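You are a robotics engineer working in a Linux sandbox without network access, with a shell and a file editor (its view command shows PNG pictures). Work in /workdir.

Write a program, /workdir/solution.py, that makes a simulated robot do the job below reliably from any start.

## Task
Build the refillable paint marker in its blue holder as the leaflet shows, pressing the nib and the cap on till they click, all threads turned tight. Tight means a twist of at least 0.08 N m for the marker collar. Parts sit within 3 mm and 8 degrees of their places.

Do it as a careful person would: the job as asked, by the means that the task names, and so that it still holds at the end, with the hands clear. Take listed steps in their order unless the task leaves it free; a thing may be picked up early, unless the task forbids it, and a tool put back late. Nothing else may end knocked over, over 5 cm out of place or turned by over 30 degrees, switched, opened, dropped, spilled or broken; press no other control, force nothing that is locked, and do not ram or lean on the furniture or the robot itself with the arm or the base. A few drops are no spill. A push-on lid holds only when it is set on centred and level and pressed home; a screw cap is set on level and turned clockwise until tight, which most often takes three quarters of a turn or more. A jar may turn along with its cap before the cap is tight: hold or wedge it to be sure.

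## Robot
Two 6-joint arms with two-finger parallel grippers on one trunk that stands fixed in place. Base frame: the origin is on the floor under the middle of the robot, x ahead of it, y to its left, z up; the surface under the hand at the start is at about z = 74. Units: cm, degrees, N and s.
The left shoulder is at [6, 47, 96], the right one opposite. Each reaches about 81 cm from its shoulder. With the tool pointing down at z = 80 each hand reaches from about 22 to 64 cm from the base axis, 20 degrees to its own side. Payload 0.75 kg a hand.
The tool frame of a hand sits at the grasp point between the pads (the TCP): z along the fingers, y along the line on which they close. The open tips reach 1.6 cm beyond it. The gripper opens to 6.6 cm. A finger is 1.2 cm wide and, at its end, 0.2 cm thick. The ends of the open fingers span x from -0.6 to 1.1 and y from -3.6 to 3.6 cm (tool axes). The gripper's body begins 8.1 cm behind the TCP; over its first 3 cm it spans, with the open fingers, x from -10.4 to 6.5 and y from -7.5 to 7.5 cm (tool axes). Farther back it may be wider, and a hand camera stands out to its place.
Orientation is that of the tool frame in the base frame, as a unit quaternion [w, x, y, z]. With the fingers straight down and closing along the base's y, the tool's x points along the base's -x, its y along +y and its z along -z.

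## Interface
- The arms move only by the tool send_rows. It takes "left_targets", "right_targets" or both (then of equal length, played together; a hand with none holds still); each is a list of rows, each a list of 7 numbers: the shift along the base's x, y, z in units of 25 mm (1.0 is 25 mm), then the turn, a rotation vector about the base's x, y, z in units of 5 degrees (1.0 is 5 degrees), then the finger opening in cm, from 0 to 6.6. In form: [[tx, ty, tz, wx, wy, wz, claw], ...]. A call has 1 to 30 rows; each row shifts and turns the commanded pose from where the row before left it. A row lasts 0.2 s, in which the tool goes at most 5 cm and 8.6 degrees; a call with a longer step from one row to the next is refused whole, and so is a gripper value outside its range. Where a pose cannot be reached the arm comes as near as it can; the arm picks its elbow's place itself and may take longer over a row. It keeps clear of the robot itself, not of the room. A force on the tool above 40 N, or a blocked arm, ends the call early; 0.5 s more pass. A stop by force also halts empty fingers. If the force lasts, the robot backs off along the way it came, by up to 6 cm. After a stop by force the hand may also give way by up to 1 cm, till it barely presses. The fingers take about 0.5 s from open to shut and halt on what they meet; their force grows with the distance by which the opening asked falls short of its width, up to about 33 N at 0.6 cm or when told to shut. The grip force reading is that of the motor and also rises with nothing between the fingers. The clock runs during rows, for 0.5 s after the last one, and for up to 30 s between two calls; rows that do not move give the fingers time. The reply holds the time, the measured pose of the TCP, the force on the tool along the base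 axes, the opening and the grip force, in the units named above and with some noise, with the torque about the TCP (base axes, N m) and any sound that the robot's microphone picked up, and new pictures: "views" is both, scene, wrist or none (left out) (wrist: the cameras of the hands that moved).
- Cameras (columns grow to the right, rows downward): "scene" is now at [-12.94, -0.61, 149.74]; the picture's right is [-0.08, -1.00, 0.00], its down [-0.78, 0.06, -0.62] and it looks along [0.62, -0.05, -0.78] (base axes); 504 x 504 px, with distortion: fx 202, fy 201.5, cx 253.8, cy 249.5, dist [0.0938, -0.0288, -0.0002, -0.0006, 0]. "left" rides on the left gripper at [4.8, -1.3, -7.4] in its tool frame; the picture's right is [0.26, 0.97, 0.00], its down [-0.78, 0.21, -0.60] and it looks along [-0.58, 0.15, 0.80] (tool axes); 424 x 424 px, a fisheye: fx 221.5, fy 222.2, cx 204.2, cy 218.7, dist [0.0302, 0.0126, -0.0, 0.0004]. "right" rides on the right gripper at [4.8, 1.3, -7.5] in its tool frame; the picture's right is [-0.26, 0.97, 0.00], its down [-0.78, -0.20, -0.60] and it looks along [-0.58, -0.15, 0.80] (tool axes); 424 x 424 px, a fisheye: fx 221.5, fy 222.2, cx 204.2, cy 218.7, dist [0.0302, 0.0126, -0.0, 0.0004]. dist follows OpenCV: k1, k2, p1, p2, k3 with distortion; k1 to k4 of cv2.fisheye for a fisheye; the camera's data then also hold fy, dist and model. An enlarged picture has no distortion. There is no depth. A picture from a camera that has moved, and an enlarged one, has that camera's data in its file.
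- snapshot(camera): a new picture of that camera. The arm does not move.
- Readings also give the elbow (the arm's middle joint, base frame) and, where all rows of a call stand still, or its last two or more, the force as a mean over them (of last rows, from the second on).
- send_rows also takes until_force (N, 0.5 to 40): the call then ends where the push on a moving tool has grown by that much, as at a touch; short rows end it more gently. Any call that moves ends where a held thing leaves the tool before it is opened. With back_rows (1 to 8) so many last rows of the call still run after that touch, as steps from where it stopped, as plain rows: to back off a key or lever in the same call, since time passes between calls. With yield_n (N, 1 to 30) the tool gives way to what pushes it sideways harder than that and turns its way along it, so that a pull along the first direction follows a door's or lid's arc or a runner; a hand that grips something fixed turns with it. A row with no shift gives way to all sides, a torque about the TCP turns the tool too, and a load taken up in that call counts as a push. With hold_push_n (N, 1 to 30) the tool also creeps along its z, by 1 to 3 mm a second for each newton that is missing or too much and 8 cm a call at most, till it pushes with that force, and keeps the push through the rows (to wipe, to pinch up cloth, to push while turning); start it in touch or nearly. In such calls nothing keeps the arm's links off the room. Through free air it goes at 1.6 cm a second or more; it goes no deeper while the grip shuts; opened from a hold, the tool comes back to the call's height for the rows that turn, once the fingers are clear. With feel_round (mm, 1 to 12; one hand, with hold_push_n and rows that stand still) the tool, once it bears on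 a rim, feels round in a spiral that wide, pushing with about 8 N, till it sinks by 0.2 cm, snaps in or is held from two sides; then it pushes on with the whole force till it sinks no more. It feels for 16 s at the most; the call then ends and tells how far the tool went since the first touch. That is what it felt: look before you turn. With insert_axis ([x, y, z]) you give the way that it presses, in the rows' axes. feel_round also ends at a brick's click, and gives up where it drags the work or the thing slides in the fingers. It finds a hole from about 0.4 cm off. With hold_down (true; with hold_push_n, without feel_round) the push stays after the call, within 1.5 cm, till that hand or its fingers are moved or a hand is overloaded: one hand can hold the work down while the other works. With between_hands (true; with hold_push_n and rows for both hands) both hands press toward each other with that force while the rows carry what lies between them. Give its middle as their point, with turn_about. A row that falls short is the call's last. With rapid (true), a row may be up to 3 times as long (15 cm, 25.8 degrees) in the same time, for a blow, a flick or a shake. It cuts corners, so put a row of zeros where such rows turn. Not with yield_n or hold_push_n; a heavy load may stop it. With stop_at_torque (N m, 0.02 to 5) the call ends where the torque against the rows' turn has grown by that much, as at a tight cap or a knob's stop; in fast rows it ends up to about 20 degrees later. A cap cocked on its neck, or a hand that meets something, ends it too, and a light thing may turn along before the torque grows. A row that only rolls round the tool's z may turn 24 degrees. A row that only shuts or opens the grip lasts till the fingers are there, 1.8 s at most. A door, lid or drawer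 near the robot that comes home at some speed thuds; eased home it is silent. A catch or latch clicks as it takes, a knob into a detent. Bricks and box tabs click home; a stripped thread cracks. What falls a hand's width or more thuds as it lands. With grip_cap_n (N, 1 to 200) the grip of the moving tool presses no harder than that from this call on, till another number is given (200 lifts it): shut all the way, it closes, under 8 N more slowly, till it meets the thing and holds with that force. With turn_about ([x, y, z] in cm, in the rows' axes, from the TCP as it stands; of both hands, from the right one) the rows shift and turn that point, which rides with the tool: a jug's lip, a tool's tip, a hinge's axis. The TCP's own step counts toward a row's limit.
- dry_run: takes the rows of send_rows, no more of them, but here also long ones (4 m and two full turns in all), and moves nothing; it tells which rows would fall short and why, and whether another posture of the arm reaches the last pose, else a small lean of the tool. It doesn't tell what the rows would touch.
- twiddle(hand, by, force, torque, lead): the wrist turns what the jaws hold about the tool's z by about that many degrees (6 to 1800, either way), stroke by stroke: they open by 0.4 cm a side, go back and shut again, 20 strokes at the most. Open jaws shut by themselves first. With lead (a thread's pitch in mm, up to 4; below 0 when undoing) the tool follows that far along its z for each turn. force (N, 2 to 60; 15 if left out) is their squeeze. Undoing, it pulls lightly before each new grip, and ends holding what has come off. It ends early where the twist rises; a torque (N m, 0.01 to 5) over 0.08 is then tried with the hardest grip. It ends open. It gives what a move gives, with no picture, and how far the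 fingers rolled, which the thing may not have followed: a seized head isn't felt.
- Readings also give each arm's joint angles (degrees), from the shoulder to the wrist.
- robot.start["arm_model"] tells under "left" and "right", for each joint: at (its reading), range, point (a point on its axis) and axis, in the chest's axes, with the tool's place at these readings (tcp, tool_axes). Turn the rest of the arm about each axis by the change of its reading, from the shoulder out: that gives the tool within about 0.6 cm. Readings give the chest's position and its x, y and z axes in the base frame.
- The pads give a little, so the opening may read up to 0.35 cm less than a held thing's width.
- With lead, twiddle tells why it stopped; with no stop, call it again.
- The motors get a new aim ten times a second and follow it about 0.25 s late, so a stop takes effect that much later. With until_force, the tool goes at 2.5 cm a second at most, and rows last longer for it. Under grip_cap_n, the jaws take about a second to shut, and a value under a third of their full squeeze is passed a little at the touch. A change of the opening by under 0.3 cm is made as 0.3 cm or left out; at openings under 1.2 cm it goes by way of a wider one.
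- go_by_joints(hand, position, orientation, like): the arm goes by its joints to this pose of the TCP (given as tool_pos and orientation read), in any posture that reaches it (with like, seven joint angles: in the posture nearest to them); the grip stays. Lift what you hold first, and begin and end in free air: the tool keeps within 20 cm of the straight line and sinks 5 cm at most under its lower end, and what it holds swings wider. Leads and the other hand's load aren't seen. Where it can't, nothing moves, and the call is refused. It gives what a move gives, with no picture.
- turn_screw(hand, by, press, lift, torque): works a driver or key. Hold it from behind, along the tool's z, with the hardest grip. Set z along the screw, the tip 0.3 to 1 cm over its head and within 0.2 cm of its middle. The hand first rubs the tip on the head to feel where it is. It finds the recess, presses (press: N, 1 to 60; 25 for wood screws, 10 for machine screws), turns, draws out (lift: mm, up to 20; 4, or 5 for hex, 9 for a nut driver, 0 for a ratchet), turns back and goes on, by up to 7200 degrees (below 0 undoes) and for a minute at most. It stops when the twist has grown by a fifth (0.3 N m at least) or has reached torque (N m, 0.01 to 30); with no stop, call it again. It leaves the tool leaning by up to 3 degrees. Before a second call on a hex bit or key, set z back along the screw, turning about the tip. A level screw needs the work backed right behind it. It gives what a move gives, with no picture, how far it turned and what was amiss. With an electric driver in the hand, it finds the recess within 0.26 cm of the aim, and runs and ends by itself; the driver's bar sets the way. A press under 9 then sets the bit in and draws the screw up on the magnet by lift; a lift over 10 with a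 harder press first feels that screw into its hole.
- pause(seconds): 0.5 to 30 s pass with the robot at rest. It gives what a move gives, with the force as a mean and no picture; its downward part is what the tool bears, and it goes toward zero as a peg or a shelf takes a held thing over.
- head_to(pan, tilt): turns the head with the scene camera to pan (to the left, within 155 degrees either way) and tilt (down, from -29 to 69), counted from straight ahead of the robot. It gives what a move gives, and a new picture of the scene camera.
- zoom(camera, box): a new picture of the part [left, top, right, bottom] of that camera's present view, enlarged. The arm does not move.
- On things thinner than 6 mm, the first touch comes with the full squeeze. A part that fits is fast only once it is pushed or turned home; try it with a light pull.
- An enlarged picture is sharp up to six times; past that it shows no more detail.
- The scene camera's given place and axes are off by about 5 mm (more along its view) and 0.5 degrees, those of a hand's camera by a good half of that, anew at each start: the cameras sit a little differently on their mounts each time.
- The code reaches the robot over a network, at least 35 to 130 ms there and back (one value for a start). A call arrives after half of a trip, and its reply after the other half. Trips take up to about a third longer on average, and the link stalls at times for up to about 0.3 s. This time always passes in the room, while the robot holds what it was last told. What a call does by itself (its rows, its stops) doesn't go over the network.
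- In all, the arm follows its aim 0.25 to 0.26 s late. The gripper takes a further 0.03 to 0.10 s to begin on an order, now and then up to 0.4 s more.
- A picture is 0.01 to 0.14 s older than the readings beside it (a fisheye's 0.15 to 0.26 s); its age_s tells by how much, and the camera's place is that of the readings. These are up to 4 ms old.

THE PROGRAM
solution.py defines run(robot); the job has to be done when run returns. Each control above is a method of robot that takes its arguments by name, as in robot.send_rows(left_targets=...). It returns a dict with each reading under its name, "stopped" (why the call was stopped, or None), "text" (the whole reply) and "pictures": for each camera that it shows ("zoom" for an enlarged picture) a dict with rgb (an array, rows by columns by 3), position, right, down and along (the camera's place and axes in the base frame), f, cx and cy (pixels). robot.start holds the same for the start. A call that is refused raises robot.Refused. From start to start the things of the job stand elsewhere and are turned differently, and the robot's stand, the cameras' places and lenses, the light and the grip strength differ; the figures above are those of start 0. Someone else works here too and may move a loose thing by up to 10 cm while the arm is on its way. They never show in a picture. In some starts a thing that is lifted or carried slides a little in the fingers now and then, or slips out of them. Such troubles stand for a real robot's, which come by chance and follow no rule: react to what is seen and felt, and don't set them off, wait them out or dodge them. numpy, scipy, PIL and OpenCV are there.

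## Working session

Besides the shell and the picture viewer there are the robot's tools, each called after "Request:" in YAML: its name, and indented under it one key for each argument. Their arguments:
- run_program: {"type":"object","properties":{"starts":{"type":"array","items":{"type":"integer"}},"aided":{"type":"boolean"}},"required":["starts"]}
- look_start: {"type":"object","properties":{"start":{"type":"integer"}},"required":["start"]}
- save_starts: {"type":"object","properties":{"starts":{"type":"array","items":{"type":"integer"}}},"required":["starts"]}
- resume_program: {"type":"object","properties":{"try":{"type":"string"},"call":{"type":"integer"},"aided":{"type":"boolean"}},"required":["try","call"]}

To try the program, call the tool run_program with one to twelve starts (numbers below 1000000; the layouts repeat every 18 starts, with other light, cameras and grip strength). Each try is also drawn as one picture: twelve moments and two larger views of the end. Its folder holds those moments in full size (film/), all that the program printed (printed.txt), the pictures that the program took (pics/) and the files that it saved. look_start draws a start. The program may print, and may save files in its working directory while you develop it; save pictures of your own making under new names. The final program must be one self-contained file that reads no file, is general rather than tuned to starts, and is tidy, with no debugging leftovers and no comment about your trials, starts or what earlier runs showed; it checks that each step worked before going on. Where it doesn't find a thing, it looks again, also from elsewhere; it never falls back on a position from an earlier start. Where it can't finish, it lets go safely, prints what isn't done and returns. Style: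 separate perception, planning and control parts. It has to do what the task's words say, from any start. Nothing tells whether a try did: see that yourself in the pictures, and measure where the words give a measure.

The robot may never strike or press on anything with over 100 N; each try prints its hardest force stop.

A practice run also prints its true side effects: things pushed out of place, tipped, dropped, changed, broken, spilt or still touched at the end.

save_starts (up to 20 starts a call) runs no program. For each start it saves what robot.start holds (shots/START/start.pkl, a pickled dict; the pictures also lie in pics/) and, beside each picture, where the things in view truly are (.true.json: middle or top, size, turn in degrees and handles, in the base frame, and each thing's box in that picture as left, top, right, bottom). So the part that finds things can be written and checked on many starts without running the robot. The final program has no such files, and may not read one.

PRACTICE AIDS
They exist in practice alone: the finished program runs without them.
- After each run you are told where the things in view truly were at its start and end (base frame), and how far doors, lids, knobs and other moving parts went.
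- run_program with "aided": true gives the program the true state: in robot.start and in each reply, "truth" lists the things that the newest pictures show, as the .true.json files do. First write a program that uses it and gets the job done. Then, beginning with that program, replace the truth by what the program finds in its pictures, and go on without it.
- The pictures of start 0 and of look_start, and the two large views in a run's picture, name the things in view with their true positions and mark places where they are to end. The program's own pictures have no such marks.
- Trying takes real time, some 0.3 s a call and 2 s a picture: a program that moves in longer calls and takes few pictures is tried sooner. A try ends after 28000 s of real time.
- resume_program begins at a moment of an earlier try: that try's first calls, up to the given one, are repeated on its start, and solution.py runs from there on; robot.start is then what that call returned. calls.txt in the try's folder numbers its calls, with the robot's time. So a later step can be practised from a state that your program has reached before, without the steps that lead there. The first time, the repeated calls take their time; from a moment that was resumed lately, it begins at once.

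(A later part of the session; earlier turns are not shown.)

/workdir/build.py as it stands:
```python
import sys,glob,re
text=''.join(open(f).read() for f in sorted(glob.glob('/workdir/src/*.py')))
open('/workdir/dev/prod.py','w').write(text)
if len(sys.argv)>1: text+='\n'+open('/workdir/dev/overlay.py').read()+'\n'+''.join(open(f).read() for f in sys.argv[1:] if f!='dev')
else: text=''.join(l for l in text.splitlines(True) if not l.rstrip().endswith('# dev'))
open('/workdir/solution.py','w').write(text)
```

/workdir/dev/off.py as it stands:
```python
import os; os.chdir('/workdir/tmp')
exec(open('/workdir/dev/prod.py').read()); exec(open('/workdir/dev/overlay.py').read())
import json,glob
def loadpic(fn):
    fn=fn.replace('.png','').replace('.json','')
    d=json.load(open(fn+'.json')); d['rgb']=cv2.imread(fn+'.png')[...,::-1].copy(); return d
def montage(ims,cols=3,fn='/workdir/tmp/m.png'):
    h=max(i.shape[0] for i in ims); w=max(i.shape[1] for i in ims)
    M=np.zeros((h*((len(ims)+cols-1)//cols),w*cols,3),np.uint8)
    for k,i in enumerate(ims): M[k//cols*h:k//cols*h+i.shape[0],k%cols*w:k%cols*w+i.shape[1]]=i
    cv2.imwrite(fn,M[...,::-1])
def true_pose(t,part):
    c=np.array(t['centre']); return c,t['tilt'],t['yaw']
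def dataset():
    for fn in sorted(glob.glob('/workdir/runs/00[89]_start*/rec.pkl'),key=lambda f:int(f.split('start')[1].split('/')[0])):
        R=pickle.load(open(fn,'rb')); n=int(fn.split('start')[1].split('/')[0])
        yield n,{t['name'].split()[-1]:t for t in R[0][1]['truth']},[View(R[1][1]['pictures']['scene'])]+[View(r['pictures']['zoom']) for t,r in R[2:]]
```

```bash
cd /workdir && cat src/40_control.py dev/overlay.py
```

```text
# ======================================================================
# Control
# ======================================================================

class Setback(Exception):
    """A step did not work."""


class Lag:
    """How far each joint's aim has to lead it: a sag, and a play in the sense of its motion."""
    SCATTER = np.array([0.07, 0.12, 0.15, 0.1, 0.15, 0.15])
    PLAY = np.array([0.15, 0.7, 0.45, 0.1, 0.2, 0.2])

    def __init__(self):
        self.values = np.c_[[0, -0.9, -0.5, 0, 0, 0], self.PLAY]
        self.doubt = np.zeros((6, 2, 2))
        self.loosen(1.0, 1.0)

    def loosen(self, sag, play=0.0):
        self.doubt[:, 0, 0] += (sag * self.PLAY) ** 2
        self.doubt[:, 1, 1] += (0.5 * play * self.PLAY) ** 2

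    def lead(self, sense):
        return self.values[:, 0] + sense * self.values[:, 1]

    def note(self, lag, sense, slid):
        surprise = lag - self.lead(sense)
        telling = (sense != 0) & (slid | (surprise * sense > 0))
        row = np.c_[np.ones(6), sense]
        spread = np.einsum('jab,jb->ja', self.doubt, row)
        gain = spread / ((spread * row).sum(axis=1) + self.SCATTER ** 2)[:, None] * telling[:, None]
        self.values += gain * surprise[:, None]
        self.values[:, 1] = np.clip(self.values[:, 1], 0.2 * self.PLAY, 2.5 * self.PLAY)
        self.doubt -= gain[:, :, None] * spread[:, None, :]


class Arm:
    """Moves one arm by its joints. They stick, so each is aimed past its goal by the lag that it has shown."""
    ROW_UNITS = np.repeat([2.5, 5.0], 3)
    STIFFNESS = np.array([43.0, 265.0, 227.0, 10.4, 37.1, 10.4])
    NEGLIGIBLE = np.array([0.025, 0.06, 0.08, 0.1, 0.08, 0.15])

    def __init__(self, robot, side):
        self.robot, self.side = robot, side
        self.reply = robot.start
        self.links = Linkage(robot.start['arm_model'][side]['point'][1] + np.array(robot.start['chest position']))
        self.lag = Lag()
        self.aim, self.aim_known = self.joints, False
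        self.opening = self.width
        self.load, self.hold = None, None
        self.parked, self.wood = False, None
        self.lens = View(robot.start['pictures'][side])
        self.mount = inverse(self.links.nominal_pose(self.joints)) @ self.lens.pose
        self.mount = fit_mount([(robot.start['pictures'][side], self.width)], self.mount)

    @property
    def joints(self):
        w, x, y, z = self.reply[self.side + '_orientation']
        return self.links.nominal_joints(pose_of(self.reply[self.side + '_tool_pos'],
                                                 Rotation.from_quat([x, y, z, w]).as_matrix()))

    @property
    def pose(self):
        return self.links.pose(self.joints)

    @property
    def width(self):
        return self.reply[self.side + '_gripper_width']

    @property
    def holding(self):
        """Whether the fingers are as far apart as the load asks."""
        return self.load is not None and -0.55 < self.width - self.load.width < 0.3

    def hiders(self, with_load=True):
        load = placed(self.load.solids, self.pose @ self.hold) if self.load and with_load else []
        return finger_hiders(self.pose, self.width) + load

    def load_points(self):
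        return apply(self.hold, self.load.hull[::2]) if self.load else np.zeros((0, 3))

    def send(self, aims, **options):
        """Sends one row for each set of joint aims."""
        poses = self.links.nominal_pose(np.array([self.aim, *aims]))
        rows = [np.r_[twist_between(a, b) / self.ROW_UNITS, self.opening].tolist() for a, b in zip(poses, poses[1:])]
        for first in range(0, len(rows), 30):
            self.reply = self.robot.send_rows(**{self.side + '_targets': rows[first:first + 30]}, **options)
            self.aim = aims[min(first + 30, len(rows)) - 1]
            if self.reply['stopped']:
                self.aim, self.aim_known = self.joints + self.lag.lead(0), False
                self.lag.loosen(1.0)
                raise Setback(f"the {self.side} arm stopped: {self.reply['stopped']}")

    def stepped(self, aims):
        """The way through the aims, cut into rows of a length that the robot takes."""
        rows = []
        for start, end in zip([self.aim, *aims], aims):
            poses = self.links.nominal_pose(np.linspace(start, end, 9))
            shift = 8 * np.linalg.norm(np.diff(poses[:, :3, 3], axis=0), axis=1).max()
            turn = 8 * np.linalg.norm(to_rotvec(poses[1:, :3, :3] @ poses[:-1, :3, :3].transpose(0, 2, 1)), axis=1).max()
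            count = int(np.ceil(max(shift / 3.5, turn / 7.5, np.abs(end - start).max() / 9, 1)))
            rows += list(np.linspace(start, end, count + 1)[1:])
        return rows

    def follow(self, goals, free=True, rest=0):
        """Goes through the joint goals and rests for some rows; free tells that nothing is touched on the way."""
        before, goals = self.joints, np.array(goals)
        sense, turning, aims = np.zeros(6), before, []
        for goal in goals:
            going = np.abs(goal - turning) > self.NEGLIGIBLE
            sense, turning = np.where(going, np.sign(goal - turning), sense), np.where(going, goal, turning)
            aims.append(goal + self.lag.lead(sense))
        self.send(self.stepped(aims) + aims[-1:] * rest)
        change = min(0.12 + np.abs(goals[-1] - before).max() / 25, 1.0)
        self.lag.loosen(change, change)
        if free:
            self.lag.note(self.aim - self.joints, sense, (self.joints - before) * sense > 0.1)

    def slide(self, goal, pace=1.0, **options):
        """Goes along a straight line, pace cm to the row."""
        start = self.pose
        twist = twist_between(start, goal)
        count = int(np.ceil(max(np.linalg.norm(twist[:3]) / pace, np.linalg.norm(twist[3:]) / 6, 3)))
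        line = np.array([moved(start, twist * k / count, start[:3, 3]) for k in range(1, count + 1)])
        self.follow(self.links.joints(line), **options)

    def settle(self, goal, sideways=0.06, upright=0.12, point=np.zeros(3), tries=6):
        """Corrects the arm till a point of the tool is near enough to where the goal pose has it."""
        for _ in range(tries):
            miss = apply(self.pose, point) - apply(goal, point)
            if np.hypot(miss[0], miss[1]) < sideways and abs(miss[2]) < upright:
                return
            self.slide(goal, pace=0.5)

    def levers(self, point):
        """How far a point of the tool moves for a degree of each joint."""
        q = self.joints
        here = apply(self.links.pose(q), point)
        return np.array([(apply(self.links.pose(q + 0.01 * e), point) - here) * 100 for e in np.eye(6)])

    def press(self, point, most, deepest):
        """Bears straight down at a point of the tool, harder and harder, till something clicks, the force
        reads most or the point has sunk by deepest. Tells whether it clicked."""
        q, start = self.joints, self.pose
        sinking, *sideways = (self.links.joints(shifted(start, 0.1 * way)) * 10 - self.links.joints(start) * 10
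                              for way in (-UP, *np.eye(3)[:2]))
        give = -self.levers(point)[:, 2] * (180 / np.pi) ** 2 / 100 / self.STIFFNESS
        base, trim, clicked = q + self.lag.lead(np.clip(sinking / 0.2, -1, 1)), np.zeros(6), False
        for force in np.arange(2.0, 45.0, 2.5):
            drift = apply(self.pose, point) - apply(start, point)
            trim -= 0.7 * drift[:2] @ sideways
            self.send(list(np.linspace(self.aim, base - sinking * drift[2] + give * force + trim, 4)[1:]))
            clicked = 'snap' in str(self.reply.get('heard')) or 'click' in str(self.reply.get('heard'))
            log('  press', force, apply(self.pose, point) - apply(start, point), self.reply[self.side + '_wrist_force'], self.width, self.reply.get('heard'))  # dev
            if clicked or self.reply[self.side + '_wrist_force'][2] > most or drift[2] < -deepest:
                break
        self.send(list(np.linspace(self.aim, self.joints + self.lag.lead(0), 5)[1:]))
        return clicked

    def wind(self, tool, centre, angle, sink):
        """Turns the tool from a pose clockwise round an upright axis, sinking; gives the twist that it then meets."""
        shares = np.linspace(0, 1, int(angle / 6) + 1)[1:]
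        self.follow([self.links.joints(shifted(turned(tool, rot_z(-angle * t), centre), -UP * sink * t)) for t in shares],
                    free=False)
        moment, force = (np.array(self.reply[self.side + name]) for name in ('_moment', '_wrist_force'))
        return moment[2] + np.cross((self.pose[:3, 3] - centre) / 100, force)[2]

    def entry_steps(self, point, target):
        """Turns of waist, shoulder and one more joint that bring a point of the tool to the target, and how
        far the point lies beside the arc along which the shoulder alone would take it there."""
        q, levers = self.joints, self.levers(point)
        outward = np.abs(levers @ unit(np.cross(levers[0], levers[1])))
        used = [0, 1, 2 if outward[3:5].max() < 0.17 else 3 + int(np.argmax(outward[3:5]))]
        steps = np.zeros(6)
        for _ in range(2):
            steps[used] += np.linalg.solve(levers[used].T, target - apply(self.links.pose(q + steps), point))
        return steps, float(np.linalg.norm((steps * [1, 0, 1, 1, 1, 1] @ levers)[:2]))

    def line_up(self, point, target, tolerance, tries=8):
        for _ in range(tries):
            steps, beside = self.entry_steps(point, target)
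            if beside < tolerance:
                return
            self.follow(np.linspace(self.joints, self.joints + steps * [1, 0, 1, 1, 1, 1], 4)[1:])

    def dip(self, point, height):
        """Lowers a point of the tool to a height with the shoulder alone, which keeps it on a known arc."""
        q = self.joints
        here, lower = (apply(self.links.pose(q + [0, turn, 0, 0, 0, 0]), point)[2] for turn in (0, 1))
        self.follow(np.linspace(q, q + [0, (height - here) / (lower - here), 0, 0, 0, 0], 6)[1:], free=False)

    def take_bearings(self):
        """Gives the robot the present aim outright, so that the rows count from a known pose again."""
        if not self.aim_known:
            pose = self.links.nominal_pose(self.aim)
            x, y, z, w = Rotation.from_matrix(pose[:3, :3]).as_quat().tolist()
            self.reply = self.robot.go_by_joints(hand=self.side, position=pose[:3, 3].tolist(), orientation=[w, x, y, z],
                                                 like=list(self.reply[self.side + '_joint angles']))
            self.aim_known = True
            self.lag = Lag()

    def grip(self, opening, force=200):
        self.opening = float(opening)
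        self.send([self.aim], grip_cap_n=force)

    def look(self):
        return View(self.robot.snapshot(camera=self.side)['pictures'][self.side], self.pose @ self.mount)

    def look_at(self, points, margin=0.0):
        """An enlarged picture that holds the points, with a margin in cm."""
        self.lens.pose = self.pose @ self.mount
        pixels = self.lens.project(points)
        low, high = pixels.min(axis=0), pixels.max(axis=0)
        half = np.clip((high - low).max() / 2 + margin * self.lens.scale(np.mean(points, axis=0)), 36, 150)
        middle = np.clip((low + high) / 2, half, self.lens.size - half)
        reply = self.robot.zoom(camera=self.side, box=np.r_[middle - half, middle + half].tolist())
        return View(reply['pictures']['zoom'], self.lens.pose)
import pickle, os, time
np.set_printoptions(precision=2,suppress=True,linewidth=220)
LOG=open('log.txt','a')
def log(*a): print(*[round(float(x),2) if isinstance(x,(float,np.floating)) else x for x in a],file=LOG,flush=True)
def tool_rot(yaw,tilt=0): return rot_z(yaw)@rot_y(180-tilt)
class Proxy:
    def __init__(s,robot,n=0): s.r=robot; s.n=n; s.start=robot.start; s.Refused=robot.Refused; s.truth={}; s.take(robot.start)
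    def take(s,r):
        for t in r.get('truth') or []: s.truth[t['name']]=t
    def __getattr__(s,k):
        if k in('r','__getstate__','__setstate__'): raise AttributeError(k)
        f=getattr(s.r,k)
        def g(**kw):
            s.n+=1; r=f(**kw); s.take(r)
            odd={a:b for a,b in r.items() if a not in s.start and a not in('truth','pictures') and 'mean' not in a and 'allow' not in a and a!='taken'}
            if r.get('stopped') or odd or 'reach' in r['text']: log('  #',s.n,k,r.get('stopped'),'|',r['text'][:r['text'].find('clock')][:200].replace('\n',' '),str(odd)[:200])
            return r
        return g
    def T(s,name): return [t for n,t in s.truth.items() if name.split()[-1] in n][0]
DN=[0]
def draw(view,bodies,tag,hiders=(),size=636,gamma=.75):
    sc=size/view.size; im=cv2.resize((255*(view.rgb/255.)**gamma).astype(np.uint8),(size,size),interpolation=cv2.INTER_CUBIC)
    for k,b in enumerate(bodies):
        if not len(b): continue
        other=[x for j,o in enumerate(bodies) if j!=k for x in o]
        for u in view.project(visible_edges(b,view,list(hiders)+other,gap=6)[0]):
            cv2.circle(im,tuple(np.round(((u+.5)*sc-.5)*16).astype(int)),13,[(0,255,0),(0,255,255),(255,0,0)][k%3],-1,cv2.LINE_AA,4)
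    if tag is None: return im
    DN[0]+=1; cv2.putText(im,f'{DN[0]} {tag}',(4,18),0,.6,(255,255,0),2)
    cv2.imwrite(f'd{DN[0]:03d}_{tag.replace(" ","_")}.jpg',im[...,::-1],[1,92])

import sys,types
def _mod():
    m=types.ModuleType(__name__); m.__dict__.update(globals()); sys.modules[__name__]=m
def save(robot,tag,*state):
    _mod()
    class P(pickle.Pickler):
        def persistent_id(s,o): return 'robot' if isinstance(o,Proxy) else o.name if isinstance(o,Part) else None
    with open(f'{tag}.pkl','wb') as f: P(f).dump((robot.n,state))
    log('saved',tag,robot.n)
def load(robot,fn):
    _mod()
    class U(pickle.Unpickler):
        def persistent_load(s,k): return robot if k=='robot' else [p for p in PARTS if p.name==k][0]
    robot.n,state=U(open(fn,'rb')).load(); return state

def truth(job,part):
    try: t=job.robot.T(part.name); return (t['centre'],t['yaw'],t['tilt'])
    except Exception: return None
T0=time.time()
def report(job): log('END',[p.name for p in job.done],job.robot.n,round(time.time()-T0)); print('done',len(job.done),'calls',job.robot.n,'real',round(time.time()-T0),'setbacks',open('log.txt').read().count('SETBACK'),'rims',open('log.txt').read().count('RIM'))
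```

```bash
cd /workdir && cat src/50_job.py; cat tmp/f.py
```

```text
# ======================================================================
# The job
# ======================================================================

TABLE_HEIGHT = 74.0
SEARCH_ORDER = [CAP, BARREL, RING, VALVE, COLLAR, NIB, BALL]


class Bench:
    """Both arms and what they know of the table: moving about in it and looking."""

    def __init__(self, robot):
        self.robot = robot
        self.arms = {side: Arm(robot, side) for side in ('left', 'right')}
        self.scene = self.lens = self.wood = self.correction = None

    @property
    def linkages(self):
        return {side: arm.links for side, arm in self.arms.items()}

    @property
    def surcharges(self):
        return {side: 0.5 * arm.parked + 0.7 * (arm.wood is None) for side, arm in self.arms.items()}

    def go(self, arm, tool, opening=None):
        """Rises clear of the things, crosses over and comes straight down to a pose."""
        heights, load, arm.parked = HeightMap(self.scene), arm.load_points(), False
        rise = 1.5 - heights.headroom(arm.pose, max(arm.width, opening or 0), load)
        if rise > 0.4:
            arm.slide(shifted(arm.pose, UP * rise), 0.7, free=False)
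        arm.opening = opening or arm.opening
        above = max(1.5 - heights.headroom(tool, max(arm.width, arm.opening), load), 0)
        arm.follow(transit(arm.links, heights, arm.joints, arm.links.joints(shifted(tool, UP * above)),
                           max(arm.width, arm.opening), load), rest=2)
        arm.take_bearings()
        if above > 0.3:
            arm.slide(tool, 0.7, rest=2)

    def park(self, arm):
        tool = pose_of([25, np.sign(arm.links.shoulder[1]) * 45, 105], rot_y(175))
        if self.scene is None:
            arm.follow([arm.links.joints(tool)])
        elif not arm.parked:
            self.go(arm, tool)
        arm.parked = True

    def use(self, side):
        """An arm, ready for work: the other one is out of its way, and it knows how its readings err."""
        for other in set(self.arms) - {side}:
            self.park(self.arms[other])
        arm, seen = self.arms[side], 0
        for swing, back in ((0, 0), (40, 0), (-40, 0), (0, 8), (30, 12), (-30, 12)) if arm.wood is None else ():
            toward = heading(azimuth(arm.links.shoulder - self.scene.holder[:3, 3]))
            tools = (plan_view(arm.links, HeightMap(self.scene), arm.mount, self.scene.holder[:3, 3] + toward * (back + more), swing)[0]
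                     for more in (0, 6, 12, 18))
            self.go(arm, next(tool for tool in tools if tool is not None), WIDE_OPEN)
            view, located = self.locate(arm, lost=seen == 0)
            seen += located
            if seen == 3:
                arm.wood = wood_colour(view, self.scene.board)
                break
        if arm.wood is None:
            raise Setback(f'the {side} camera does not find the board')
        return arm

    def locate(self, arm, lost=False):
        """Takes a wide picture and learns from it where the hand truly is."""
        view = arm.look()
        fit = locate_hand(view, arm.pose, self.scene, arm.hiders() + self.scene.loose_bodies(), lost)
        log('loc', arm.side, fit.match, twist_between(arm.pose, fit.pose), fit.doubt)  # dev
        if fit.match > 0.5:
            arm.links.learn(arm.joints, fit.pose, fit.doubt)
        view.pose = arm.pose @ arm.mount
        if fit.match < 0.6: draw(view, [self.scene.fixtures()], 'loc', arm.hiders())  # dev
        return view, fit.match > 0.5

    def tiles(self, board):
        """Enlarged pictures of the board and of the table on both sides of it."""
        half = self.lens.focal[0] * 0.21
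        middles = np.clip(self.lens.project(apply(board, [[0, y, 0] for y in (0, 26, -26)])), half, self.lens.size - half)
        return [View(self.robot.zoom(camera='scene', box=np.r_[middle - half, middle + half].tolist())['pictures']['zoom'],
                     self.lens.pose) for middle in middles]

    def find_board(self):
        """Sets up the scene from the head's camera, which is turned if it doesn't show the board well."""
        for pan in (None, 0, 20, -20):
            reply = self.robot.snapshot(camera='scene') if pan is None else self.robot.head_to(pan=pan, tilt=52)
            self.lens = View(reply['pictures']['scene'])
            rough = rough_holder(self.lens, TABLE_HEIGHT)
            tiles = self.tiles(rough)
            fit, correction = fit_board([self.lens] + tiles, rough)
            log('board', fit.match, fit.pose[:3, 3])  # dev
            if fit.match > 0.35:
                for view in [self.lens] + tiles:
                    view.pose = correction @ view.pose
                self.wood = wood_colour(self.lens, fit.pose)
                self.scene = Scene(fit.pose, fit.pose, find_leaflet(self.lens, fit.pose))
                self.scene.loose[BALL] = fit.pose @ raised(STANDS[-1][1], PEDESTAL_SEAT)
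                return tiles
        raise Setback('the holder is not in sight')

    def survey(self):
        """Parks the arms and looks where the holder and the loose parts are. Hidden ones keep their last places."""
        for arm in self.arms.values():
            self.park(arm)
        tiles = self.find_board() if self.scene is None else self.tiles(self.scene.board)
        scene = self.scene
        scene.holder = follow_holder(tiles[0], scene)
        self.note_parts([Search(tile, self.wood, scene) for tile in tiles], SEARCH_ORDER)
        draw(tiles[0], [scene.fixtures(), scene.loose_bodies()], 'survey')  # dev

    def note_parts(self, searches, parts):
        for part in parts:
            if part not in self.scene.fitted:
                fit = find_part(part, searches, self.scene.loose.get(part))
                log('  found', part.name, fit.match, None if fit.pose is None else (part.middle(fit.pose), fit.pose[:3, 2]))  # dev
                if fit.pose is not None:
                    self.scene.loose[part] = right_way_up(part, fit.pose)

    def search_closely(self):
        """Looks over the table with the hands' cameras till no part is missing."""
        for x, y in ((3, 9), (3, -9), (-13, 9), (-13, -9), (3, 27), (3, -27), (-13, 27), (-13, -27)):
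            missing = [part for part in SEARCH_ORDER if part not in self.scene.loose and part not in self.scene.fitted]
            if not missing:
                return
            target, heights = apply(self.scene.board, [x, y, 0]), HeightMap(self.scene)
            side = min(self.arms, key=lambda s: plan_view(self.arms[s].links, heights, self.arms[s].mount, target)[1]
                       + self.surcharges[s])
            arm = self.use(side)
            tool = plan_view(arm.links, heights, arm.mount, target)[0]
            if tool is not None:
                self.go(arm, tool, WIDE_OPEN)
                views = [self.locate(arm)[0], arm.look_at(target[None], 12.0)]
                self.note_parts([Search(view, arm.wood, self.scene, arm.hiders()) for view in views], missing)

    def look_at_marker(self, arm, but=None):
        """A close view of the marker's top and of what the hand holds over it, and the marker's pose in it."""
        scene = self.scene
        points = apply(scene.holder, grid_points((-1.9, 1.9, 2), (-1.9, 1.9, 2), (scene.top - 4.5, scene.top, 2)))
        view = arm.look_at(np.r_[points, apply(arm.pose, arm.load_points())], 0.3)
        hiders = arm.hiders() + (placed(but.solids, raised(scene.holder, scene.fitted[but])) if but else [])
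        fit = sight_marker(view, scene, hiders, but)
        log('marker', fit.match, twist_between(raised(scene.holder, scene.top), raised(fit.pose, scene.top)), fit.doubt)  # dev
        if fit.match < 0.3:
            draw(view, [carried(scene.marker(but), fit.pose)], 'nomarker', hiders)  # dev
            raise Setback('the marker is not where it was')
        return view, fit.pose

    def check_load(self, arm, view, hiders=()):
        """Sees how the load now sits in the fingers."""
        part = arm.load
        fit = sight_held(view, arm.pose, part, arm.hold, arm.hiders(with_load=False) + list(hiders))
        log('held', part.name, fit.match, arm.width, twist_between(arm.hold, inverse(arm.pose) @ fit.pose), fit.doubt)  # dev
        if not arm.holding:
            raise Setback(f'the {part.name} has slipped out')
        if fit.match > 0.3:
            arm.hold = inverse(arm.pose) @ fit.pose
        return fit.match > 0.3

    def check_fitted(self, arm, part):
        """Sees how high a part sits in the marker; gives its pose."""
        view, marker = self.look_at_marker(arm, part)
        fit = sight_fitted(view, self.scene, marker, part, arm.hiders())
        foot = apply(inverse(marker), fit.pose[:3, 3])
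        log('fitted', part.name, fit.match, foot, angle_between(fit.pose[:3, 2], UP), 'truth', truth(self, part))  # dev
        draw(view, [placed(part.solids, fit.pose), carried(self.scene.marker(part), marker)], 'fitted ' + part.name, arm.hiders())  # dev
        if fit.match < 0.3:
            del self.scene.fitted[part]
            raise Setback(f'the {part.name} is not on the marker')
        self.scene.fitted[part] = foot[2]
        return marker, fit.pose


class Job(Bench):
    """The steps of the leaflet."""
    ROUNDS = 6
    AIMING_OFF = 0.08 * np.array([(0, 0), (0, 0), (1, 0), (-1, 0), (0, 1), (0, -1), (2, 0), (-2, 0), (0, 0)])

    def __init__(self, robot):
        super().__init__(robot)
        self.done = []

    def build(self):
        for part in PARTS[len(self.done):]:
            for attempt in range(self.ROUNDS):
                try:
                    self.add(part)
                    break
                except Setback as setback:
                    log('SETBACK', part.name, setback)  # dev
                    self.free_hands()
                    if attempt == self.ROUNDS - 1:
                        raise
            self.done.append(part)
            log('DONE', part.name, self.robot.n); save(self.robot, part.name.split()[-1], self)  # dev

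    def add(self, part):
        if part not in self.scene_fitted():
            self.survey()
            if part not in self.scene.loose or part is BARREL:
                self.search_closely()
            arm = self.fetch(part)
            self.insert(arm, part)
            if part is BALL:
                self.check_ball(arm)
                return
            self.check_fitted(arm, part)
        if part is COLLAR:
            self.screw(part)
        elif part in (NIB, CAP) or self.scene.fitted[part] > part.seat + 0.2:
            self.press(part)
        self.scene.fitted[part] = part.seat

    def scene_fitted(self):
        return self.scene.fitted if self.scene else {}

    def free_hands(self):
        """Puts down what is held, opens the fingers and parks the arms."""
        for arm in self.arms.values():
            for _ in range(3):
                try:
                    if arm.holding:
                        self.set_down(arm)
                    arm.load = None
                    if not arm.parked:
                        arm.grip(min(max(arm.opening, arm.width + 0.9), WIDE_OPEN))
                    self.park(arm)
                    break
                except Setback as setback:
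                    log('SETBACK freeing', setback)  # dev
                    continue

    # ---- getting a part into the hand

    def fetch(self, part):
        """Gives an arm that holds the part in a way that suits the marker."""
        for _ in range(7):
            if part not in self.scene.loose:
                raise Setback(f'the {part.name} is not in sight')
            leg = plan_leg(self.scene, self.linkages, part, self.surcharges)
            if leg is None:
                del self.scene.loose[part]
                raise Setback(f'the {part.name} is out of reach')
            log('LEG', part.name, leg.side, leg.cost, 'lean', angle_between(-leg.tool[:3, 2], self.scene.loose[part][:3, 2]), None if leg.goal is None else (leg.goal[:3, 3], leg.goal[:3, 2]))  # dev
            arm = self.use(leg.side)
            tool = self.approach(arm, part, leg.tool)
            if tool is not None:
                self.close_on(arm, part, self.scene.loose[part], tool, part.squeeze)
                pose = self.scene.loose.pop(part)
                arm.load, arm.hold = part, centred(part, inverse(arm.pose) @ pose)
                if leg.goal is None:
                    return arm
                self.set_down(arm, leg.goal)
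        raise Setback(f'the {part.name} could not be taken')

    def approach(self, arm, part, tool):
        """Looks closely at a loose part from above the planned grasp. Gives that grasp corrected, if it still suits."""
        scene, pose = self.scene, self.scene.loose[part]
        above = apply(pose, part.hull)[:, 2].max() - apply(tool, [PAD_X, 0, FINGERTIP])[2] + 3
        opening = opening_for(part) + 1.2
        above += max(1.2 - HeightMap(scene).headroom(shifted(tool, UP * above), opening), 0)
        self.go(arm, shifted(tool, UP * above), opening)
        wide, _ = self.locate(arm)
        view = arm.look_at(apply(pose, part.hull), 1.0)
        fit = sight_loose(view, arm.wood, scene, part, arm.hiders())
        log('loose', part.name, fit.match, part.middle(fit.pose) - part.middle(pose), fit.pose[:3, 2], 'above floor', apply(fit.pose, part.hull)[:, 2].min() - scene.floor(part.middle(fit.pose)))  # dev
        draw(view, [placed(part.solids, fit.pose)], 'loose ' + part.name, arm.hiders())  # dev
        if fit.match < 0.42:
            del scene.loose[part]
            self.note_parts([Search(wide, arm.wood, scene, arm.hiders())], [part])
            return None
        scene.loose[part] = found = right_way_up(part, fit.pose)
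        about = apply(pose, UP * part.grips[0][0])
        tool = shifted(turned(tool, aligning(pose[:3, 2], found[:3, 2]), about), apply(found, UP * part.grips[0][0]) - about)
        suits = angle_between(pose[:3, 2], found[:3, 2]) < 15 and np.isfinite(
            hand_cost(arm.links, HeightMap(scene, part), shifted(tool[None], UP * 0.15), opening_for(part), 3.0)[0])
        return tool if suits else None

    def close_on(self, arm, part, pose, tool, squeeze):
        """Lowers the open fingers round a part and shuts them."""
        above = apply(pose, part.hull)[:, 2].max() - apply(tool, [PAD_X, 0, FINGERTIP])[2] + 0.6
        arm.opening, tip = opening_for(part), np.array([PAD_X, 0, FINGERTIP])
        if arm.pose[2, 3] > tool[2, 3] + above:
            arm.slide(shifted(tool, UP * (above + 0.2)), 0.7)
            arm.settle(shifted(tool, UP * above), 0.15, 0.4, tip, 3)
            arm.slide(tool, 0.4)
        arm.settle(tool, 0.1, 0.09, tip, 4)
        log('  at grasp', twist_between(tool, arm.pose))  # dev
        arm.grip(0, squeeze)
        log('  width', arm.width, arm.reply[arm.side + '_gripper_force'])  # dev
        if not -0.55 < arm.width - part.width < 0.3:
            arm.grip(opening_for(part))
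            raise Setback(f'the fingers missed the {part.name}')

    def set_down(self, arm, goal=None):
        """Puts the load down on the board."""
        part = arm.load
        for height in (3.0, 1.2):
            goal = plan_setting_down(self.scene, arm.links, part, arm.hold, goal)
            if goal is None:
                raise Setback(f'there is no room for the {part.name}')
            self.go(arm, shifted(goal, UP * height) @ inverse(arm.hold))
            if height == 3.0:
                self.locate(arm)
                view = arm.look_at(apply(arm.pose, arm.load_points()), 0.8)
                self.check_load(arm, view)
                draw(view, [placed(part.solids, arm.pose @ arm.hold)], 'setdown ' + part.name, arm.hiders(False))  # dev
        tool, middle = goal @ inverse(arm.hold), part.middle(arm.hold)
        arm.settle(shifted(tool, UP * 0.5), 0.3, 0.15, middle, 3)
        arm.slide(shifted(tool, -UP * 0.1), 0.15, free=False)
        self.scene.loose[part], arm.load = arm.pose @ arm.hold, None
        log('  set down', twist_between(goal, arm.pose @ arm.hold), arm.reply[arm.side + '_wrist_force'])  # dev
        arm.grip(opening_for(part))

    # ---- setting a part into the marker

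    def insert(self, arm, part):
        """Sets the load into the marker, lets go and rises to where the camera sees it."""
        scene = self.scene
        turn = plan_seating(scene, arm.links, part, arm.hold)
        if turn is None:
            raise Setback(f'the hold on the {part.name} does not suit the marker')

        def tool_at(marker, height):
            return marker @ pose_of(UP * height, rot_z(turn)) @ inverse(arm.hold)

        self.go(arm, tool_at(scene.holder, scene.top + 1.6))
        self.locate(arm)
        for aside in self.AIMING_OFF:
            view, marker = self.look_at_marker(arm)
            before = arm.hold
            seen = self.check_load(arm, view)
            draw(view, [placed(part.solids, arm.pose @ arm.hold), carried(scene.marker(), marker)], 'hover ' + part.name, arm.hiders(False))  # dev
            if not seen:
                raise Setback(f'the {part.name} sits askew in the fingers')
            steady = angle_between(before[:3, 2], arm.hold[:3, 2]) < 8 or part is BALL
            aimed = shifted(marker, rot_z(azimuth(arm.pose[:3, 0])) @ np.r_[aside, 0])
            if steady and self.enter(arm, part, aimed, tool_at):
                scene.fitted[part], arm.load = part.rest, None
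                arm.grip(part.width + 0.8)
                self.withdraw(arm)
                return
            arm.slide(shifted(arm.pose, UP * (apply(marker, UP * (scene.top + 1.2)) - (arm.pose @ arm.hold)[:3, 3])[2]), 0.4, free=False)
            arm.slide(tool_at(marker, scene.top + 1.2), 0.4, rest=2)
        raise Setback(f'the {part.name} does not go in')

    def enter(self, arm, part, marker, tool_at):
        """Lowers the load through the marker's mouths; tells whether it is in far enough to be let go."""
        foot, low = arm.hold[:3, 3], release_height(part)

        def place():
            return apply(inverse(marker), (arm.pose @ arm.hold)[:3, 3])

        arm.settle(tool_at(marker, self.scene.top + 0.5), 0.15, 0.2, foot, 3)
        if part is BALL:
            arm.settle(tool_at(marker, low), 0.1, 0.1, foot)
            log('  ball at', place())  # dev
            return np.hypot(*place()[:2]) < 0.25 and arm.holding
        for mouth in part.mouths:
            arm.settle(tool_at(marker, mouth + 0.45), 0.2, 0.15, foot, 3)
            arm.line_up(foot, apply(marker, UP * mouth), 0.05)
            before = place()  # dev
            arm.dip(foot, apply(marker, UP * (mouth - 0.5))[2])
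            log('  enter', before, '->', place(), 'IN' if place()[2] < mouth - 0.18 else 'RIM', arm.reply[arm.side + '_wrist_force'])  # dev
            if place()[2] > mouth - 0.18:
                return False
        guided = shifted(marker, marker[:3, :2] @ np.clip(place()[:2], -0.12, 0.12))
        while place()[2] > low + 0.12:
            before = place()[2]
            arm.slide(tool_at(guided, max(before - 0.6, low)), 0.15, free=False)
            log('  down', place(), arm.reply[arm.side + '_wrist_force'])  # dev
            if place()[2] > before - 0.1:
                break
        view = arm.look_at(apply(arm.pose, arm.load_points()), 0.5)
        self.check_load(arm, view, carried(self.scene.marker(), marker))
        log('  down seen', place())  # dev
        draw(view, [placed(part.solids, arm.pose @ arm.hold), carried(self.scene.marker(), marker)], 'down ' + part.name, arm.hiders(False))  # dev
        return place()[2] < (part.rest + part.mouths[-1]) / 2 + 0.15

    def withdraw(self, arm):
        """Raises the open fingers to just over the marker."""
        tip = apply(arm.pose, [PAD_X, 0, FINGERTIP])
        arm.slide(shifted(arm.pose, UP * (apply(self.scene.holder, UP * (self.scene.top + 1.8)) - tip)[2]), 0.5, free=False, rest=2)

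    def check_ball(self, arm):
        """Looks down the barrel for the ball."""
        scene = self.scene
        tool = plan_bore_view(arm.links, HeightMap(scene), arm.mount, apply(scene.holder, UP * (scene.top + 12)))
        self.go(arm, tool, WIDE_OPEN)
        arm.settle(tool, 0.15, 0.5, arm.mount[:3, 3], 3)
        draw(arm.look_at(apply(scene.holder, UP * scene.top)[None], 1.2), [], 'bore', gamma=0.4)  # dev
        log('ball truth', truth(self, BALL))  # dev

    # ---- making a part fast

    def come_over(self, part, sweeps=(0,)):
        """Brings an arm over a part on the marker. Gives the arm, its grasp and the angle that it can turn it by."""
        scene = self.scene
        plan = plan_clasp(scene, self.linkages, part, self.surcharges, sweeps)
        if plan is None:
            raise Setback(f'the {part.name} on the marker is out of reach')
        arm, tool = self.use(plan[0]), shifted(plan[1], scene.holder[:3, 3])
        self.go(arm, shifted(tool, UP * (scene.top + 1.8 + scene.holder[2, 3] - apply(tool, [PAD_X, 0, FINGERTIP])[2])),
                opening_for(part))
        self.locate(arm)
        log('CLASP', part.name, plan[0], angle_between(-plan[1][:3, 2], UP), plan[2])  # dev
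        return arm, plan[1], plan[2]

    def press(self, part):
        """Presses a part home; the nib and the cap have to click."""
        arm, grasp, _ = self.come_over(part)
        snaps, clicked = part in (NIB, CAP), False
        for attempt in range(4):
            _, pose = self.check_fitted(arm, part)
            over = self.scene.fitted[part] - part.seat
            if over < 0.25 and (clicked or not snaps or attempt == 3):
                return
            tool = shifted(grasp, pose[:3, 3])
            self.close_on(arm, part, pose, tool, 200 if snaps else part.squeeze)
            clicked |= arm.press(apply(inverse(grasp), UP * part.grips[0][0]), 32 if snaps else 8, max(over, 0) + 0.35)
            arm.grip(opening_for(part))
            self.withdraw(arm)
        raise Setback(f'the {part.name} does not go home')

    def screw(self, part):
        """Turns the collar, stroke by stroke, till it is down and the fingers slip on it.

        With this squeeze they slip at about twice the twist that is asked, before the holder would turn."""
        arm, grasp, sweep = self.come_over(part, (4, 6, 9, 12))
        slipped = beyond = 0.0
        for _ in range(int(2400 / sweep)):
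            marker, pose = self.check_fitted(arm, part)
            down = self.scene.fitted[part] < part.seat + 0.2
            if down and (slipped >= 120 or beyond > 500 or abs(wrapped(azimuth(marker[:3, 0]) - azimuth(self.scene.holder[:3, 0]), 60)) > 8):
                self.withdraw(arm)
                return
            centre = pose[:3, 3]
            tool = shifted(grasp, centre)
            self.close_on(arm, part, pose, tool, 16)
            step, twists = sweep / round(sweep / 30), []
            sink = THREAD_PITCH * step / 360 * (not down)
            for k in range(round(sweep / 30)):
                twists.append(arm.wind(shifted(turned(tool, rot_z(-k * step), centre), -UP * (k * sink + 0.03)), centre, step, sink))
            log('  twists', np.array(twists), arm.reply[arm.side + '_wrist_force'])  # dev
            slipped = slipped + sweep if np.mean(twists) > 0.115 else 0
            beyond += sweep * down
            arm.grip(opening_for(part))
            arm.follow([arm.links.joints(turned(tool, rot_z(-a), centre)) for a in np.linspace(sweep, 0, int(sweep / 7) + 1)[1:]], rest=2)
        raise Setback(f'the {part.name} does not get tight')


def run(robot):
    robot = Proxy(robot)  # dev
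    job = Job(robot)
    try:
        job.build()
    except Setback as setback:
        print(f"Not done: {', '.join(part.name for part in PARTS if part not in job.done)} ({setback}).")
    job.free_hands()
    report(job)  # dev
exec(open('/workdir/dev/off.py').read())
B={b[0]:b[1:] for b in pickle.load(open('boards.pkl','rb'))}
P=pickle.load(open('poses.pkl','rb'))
LK={'left':Linkage([6,47,95.98]),'right':Linkage([6,-47,95.98])}
st=pickle.load(open('/workdir/shots/0/start.pkl','rb')); LK={s:Linkage(st['arm_model'][s]['point'][1]+np.array(st['chest position'])) for s in LK}; print(LK['left'].shoulder)
only=[int(a) for a in sys.argv[1:]]
for n,(H,fix,L) in B.items():
    if only and n not in only: continue
    S=Scene(H,H,L); t0=time.time()
    for p in PARTS:
        if (n,p.name) in P: S.loose[p]=P[n,p.name]
    S.loose[BALL]=H@raised(STANDS[-1][1],1.0); line=f'{n:2d}'; fee={'left':0,'right':0}
    for p in PARTS:
        if p not in S.loose: S.fitted[p]=p.seat; continue
        line+=f' | {p.name[:4]}'
        for k in range(4):
            leg=plan_leg(S,LK,p,fee)
            if leg is None: line+=' NONE'; break
            lean=angle_between(-leg.tool[:3,2],S.loose[p][:3,2]); line+=f' {leg.side[0]}{lean:.0f}/{leg.cost:.1f}'
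            hold=inverse(leg.tool)@S.loose[p]
            if leg.goal is None:
                if plan_seating(S,LK[leg.side],p,hold) is None: line+='!'
                break
            g=plan_setting_down(S,LK[leg.side],p,hold,leg.goal); line+='>'+('U' if g[2,2]>.7 else 'L'); S.loose[p]=g
        del S.loose[p]; S.fitted[p]=p.seat
        if p in (COLLAR,NIB,CAP):
            c=plan_clasp(S,LK,p,fee,(4,6,9,12) if p is COLLAR else (0,))
            line+=' [none]' if c is None else f' [{c[0][0]}{angle_between(-c[1][:3,2],UP):.0f} {c[2]:.0f}]'
    print(line,round(time.time()-t0),flush=True)
```

```bash
cd /workdir && python3 build.py dev && python3 -c "import ast;ast.parse(open('solution.py').read())"
```

```text
(no output)
```

Request:
run_program:
  starts: [7]
  aided: true

```text
start 7: the program ran to its end; ended at 189 s after 127 calls; force stops 0; side effects: none; picture: runs/020_start7/film.png
truly, at the start (base frame, cm): marker barrel middle [32.6, -5.2, 80.1], turned -84.0 degrees; mixing ball middle [27.5, 21.5, 76.8], turned 90.0 degrees; marker valve middle [30.6, 14.4, 77.2], turned 96.0 degrees; foam ring middle [46.6, 17.5, 75.6], turned -2.0 degrees; marker collar middle [27.2, -2.4, 77.4], turned -33.0 degrees; felt nib middle [35.4, 15.1, 76.8], turned 17.0 degrees; broad marker cap middle [44.0, -4.4, 78.0], turned 9.0 degrees; marker holder middle [39.5, 7.5, 77.1], turned -90.0 degrees; marker parts board middle [34.5, 7.5, 75.8], turned -90.0 degrees; marker leaflet middle [67.8, 12.0, 87.3], turned -75.0 degrees
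truly, at the end (base frame, cm): marker barrel middle [39.5, 7.6, 81.7], turned -90.0 degrees; mixing ball middle [27.5, 21.5, 76.8], turned 90.0 degrees; marker valve middle [30.6, 14.4, 77.2], turned 96.0 degrees; foam ring middle [46.6, 17.5, 75.6], turned -2.0 degrees; marker collar middle [27.2, -2.4, 77.4], turned -33.0 degrees; felt nib middle [35.4, 15.1, 76.8], turned 17.0 degrees; broad marker cap middle [44.0, -4.4, 78.0], turned 9.0 degrees
Not done: ball, valve, foam ring, collar, nib, cap (the fingers missed the ball).
done 1 calls 127 real 302 setbacks 6 rims 0
```

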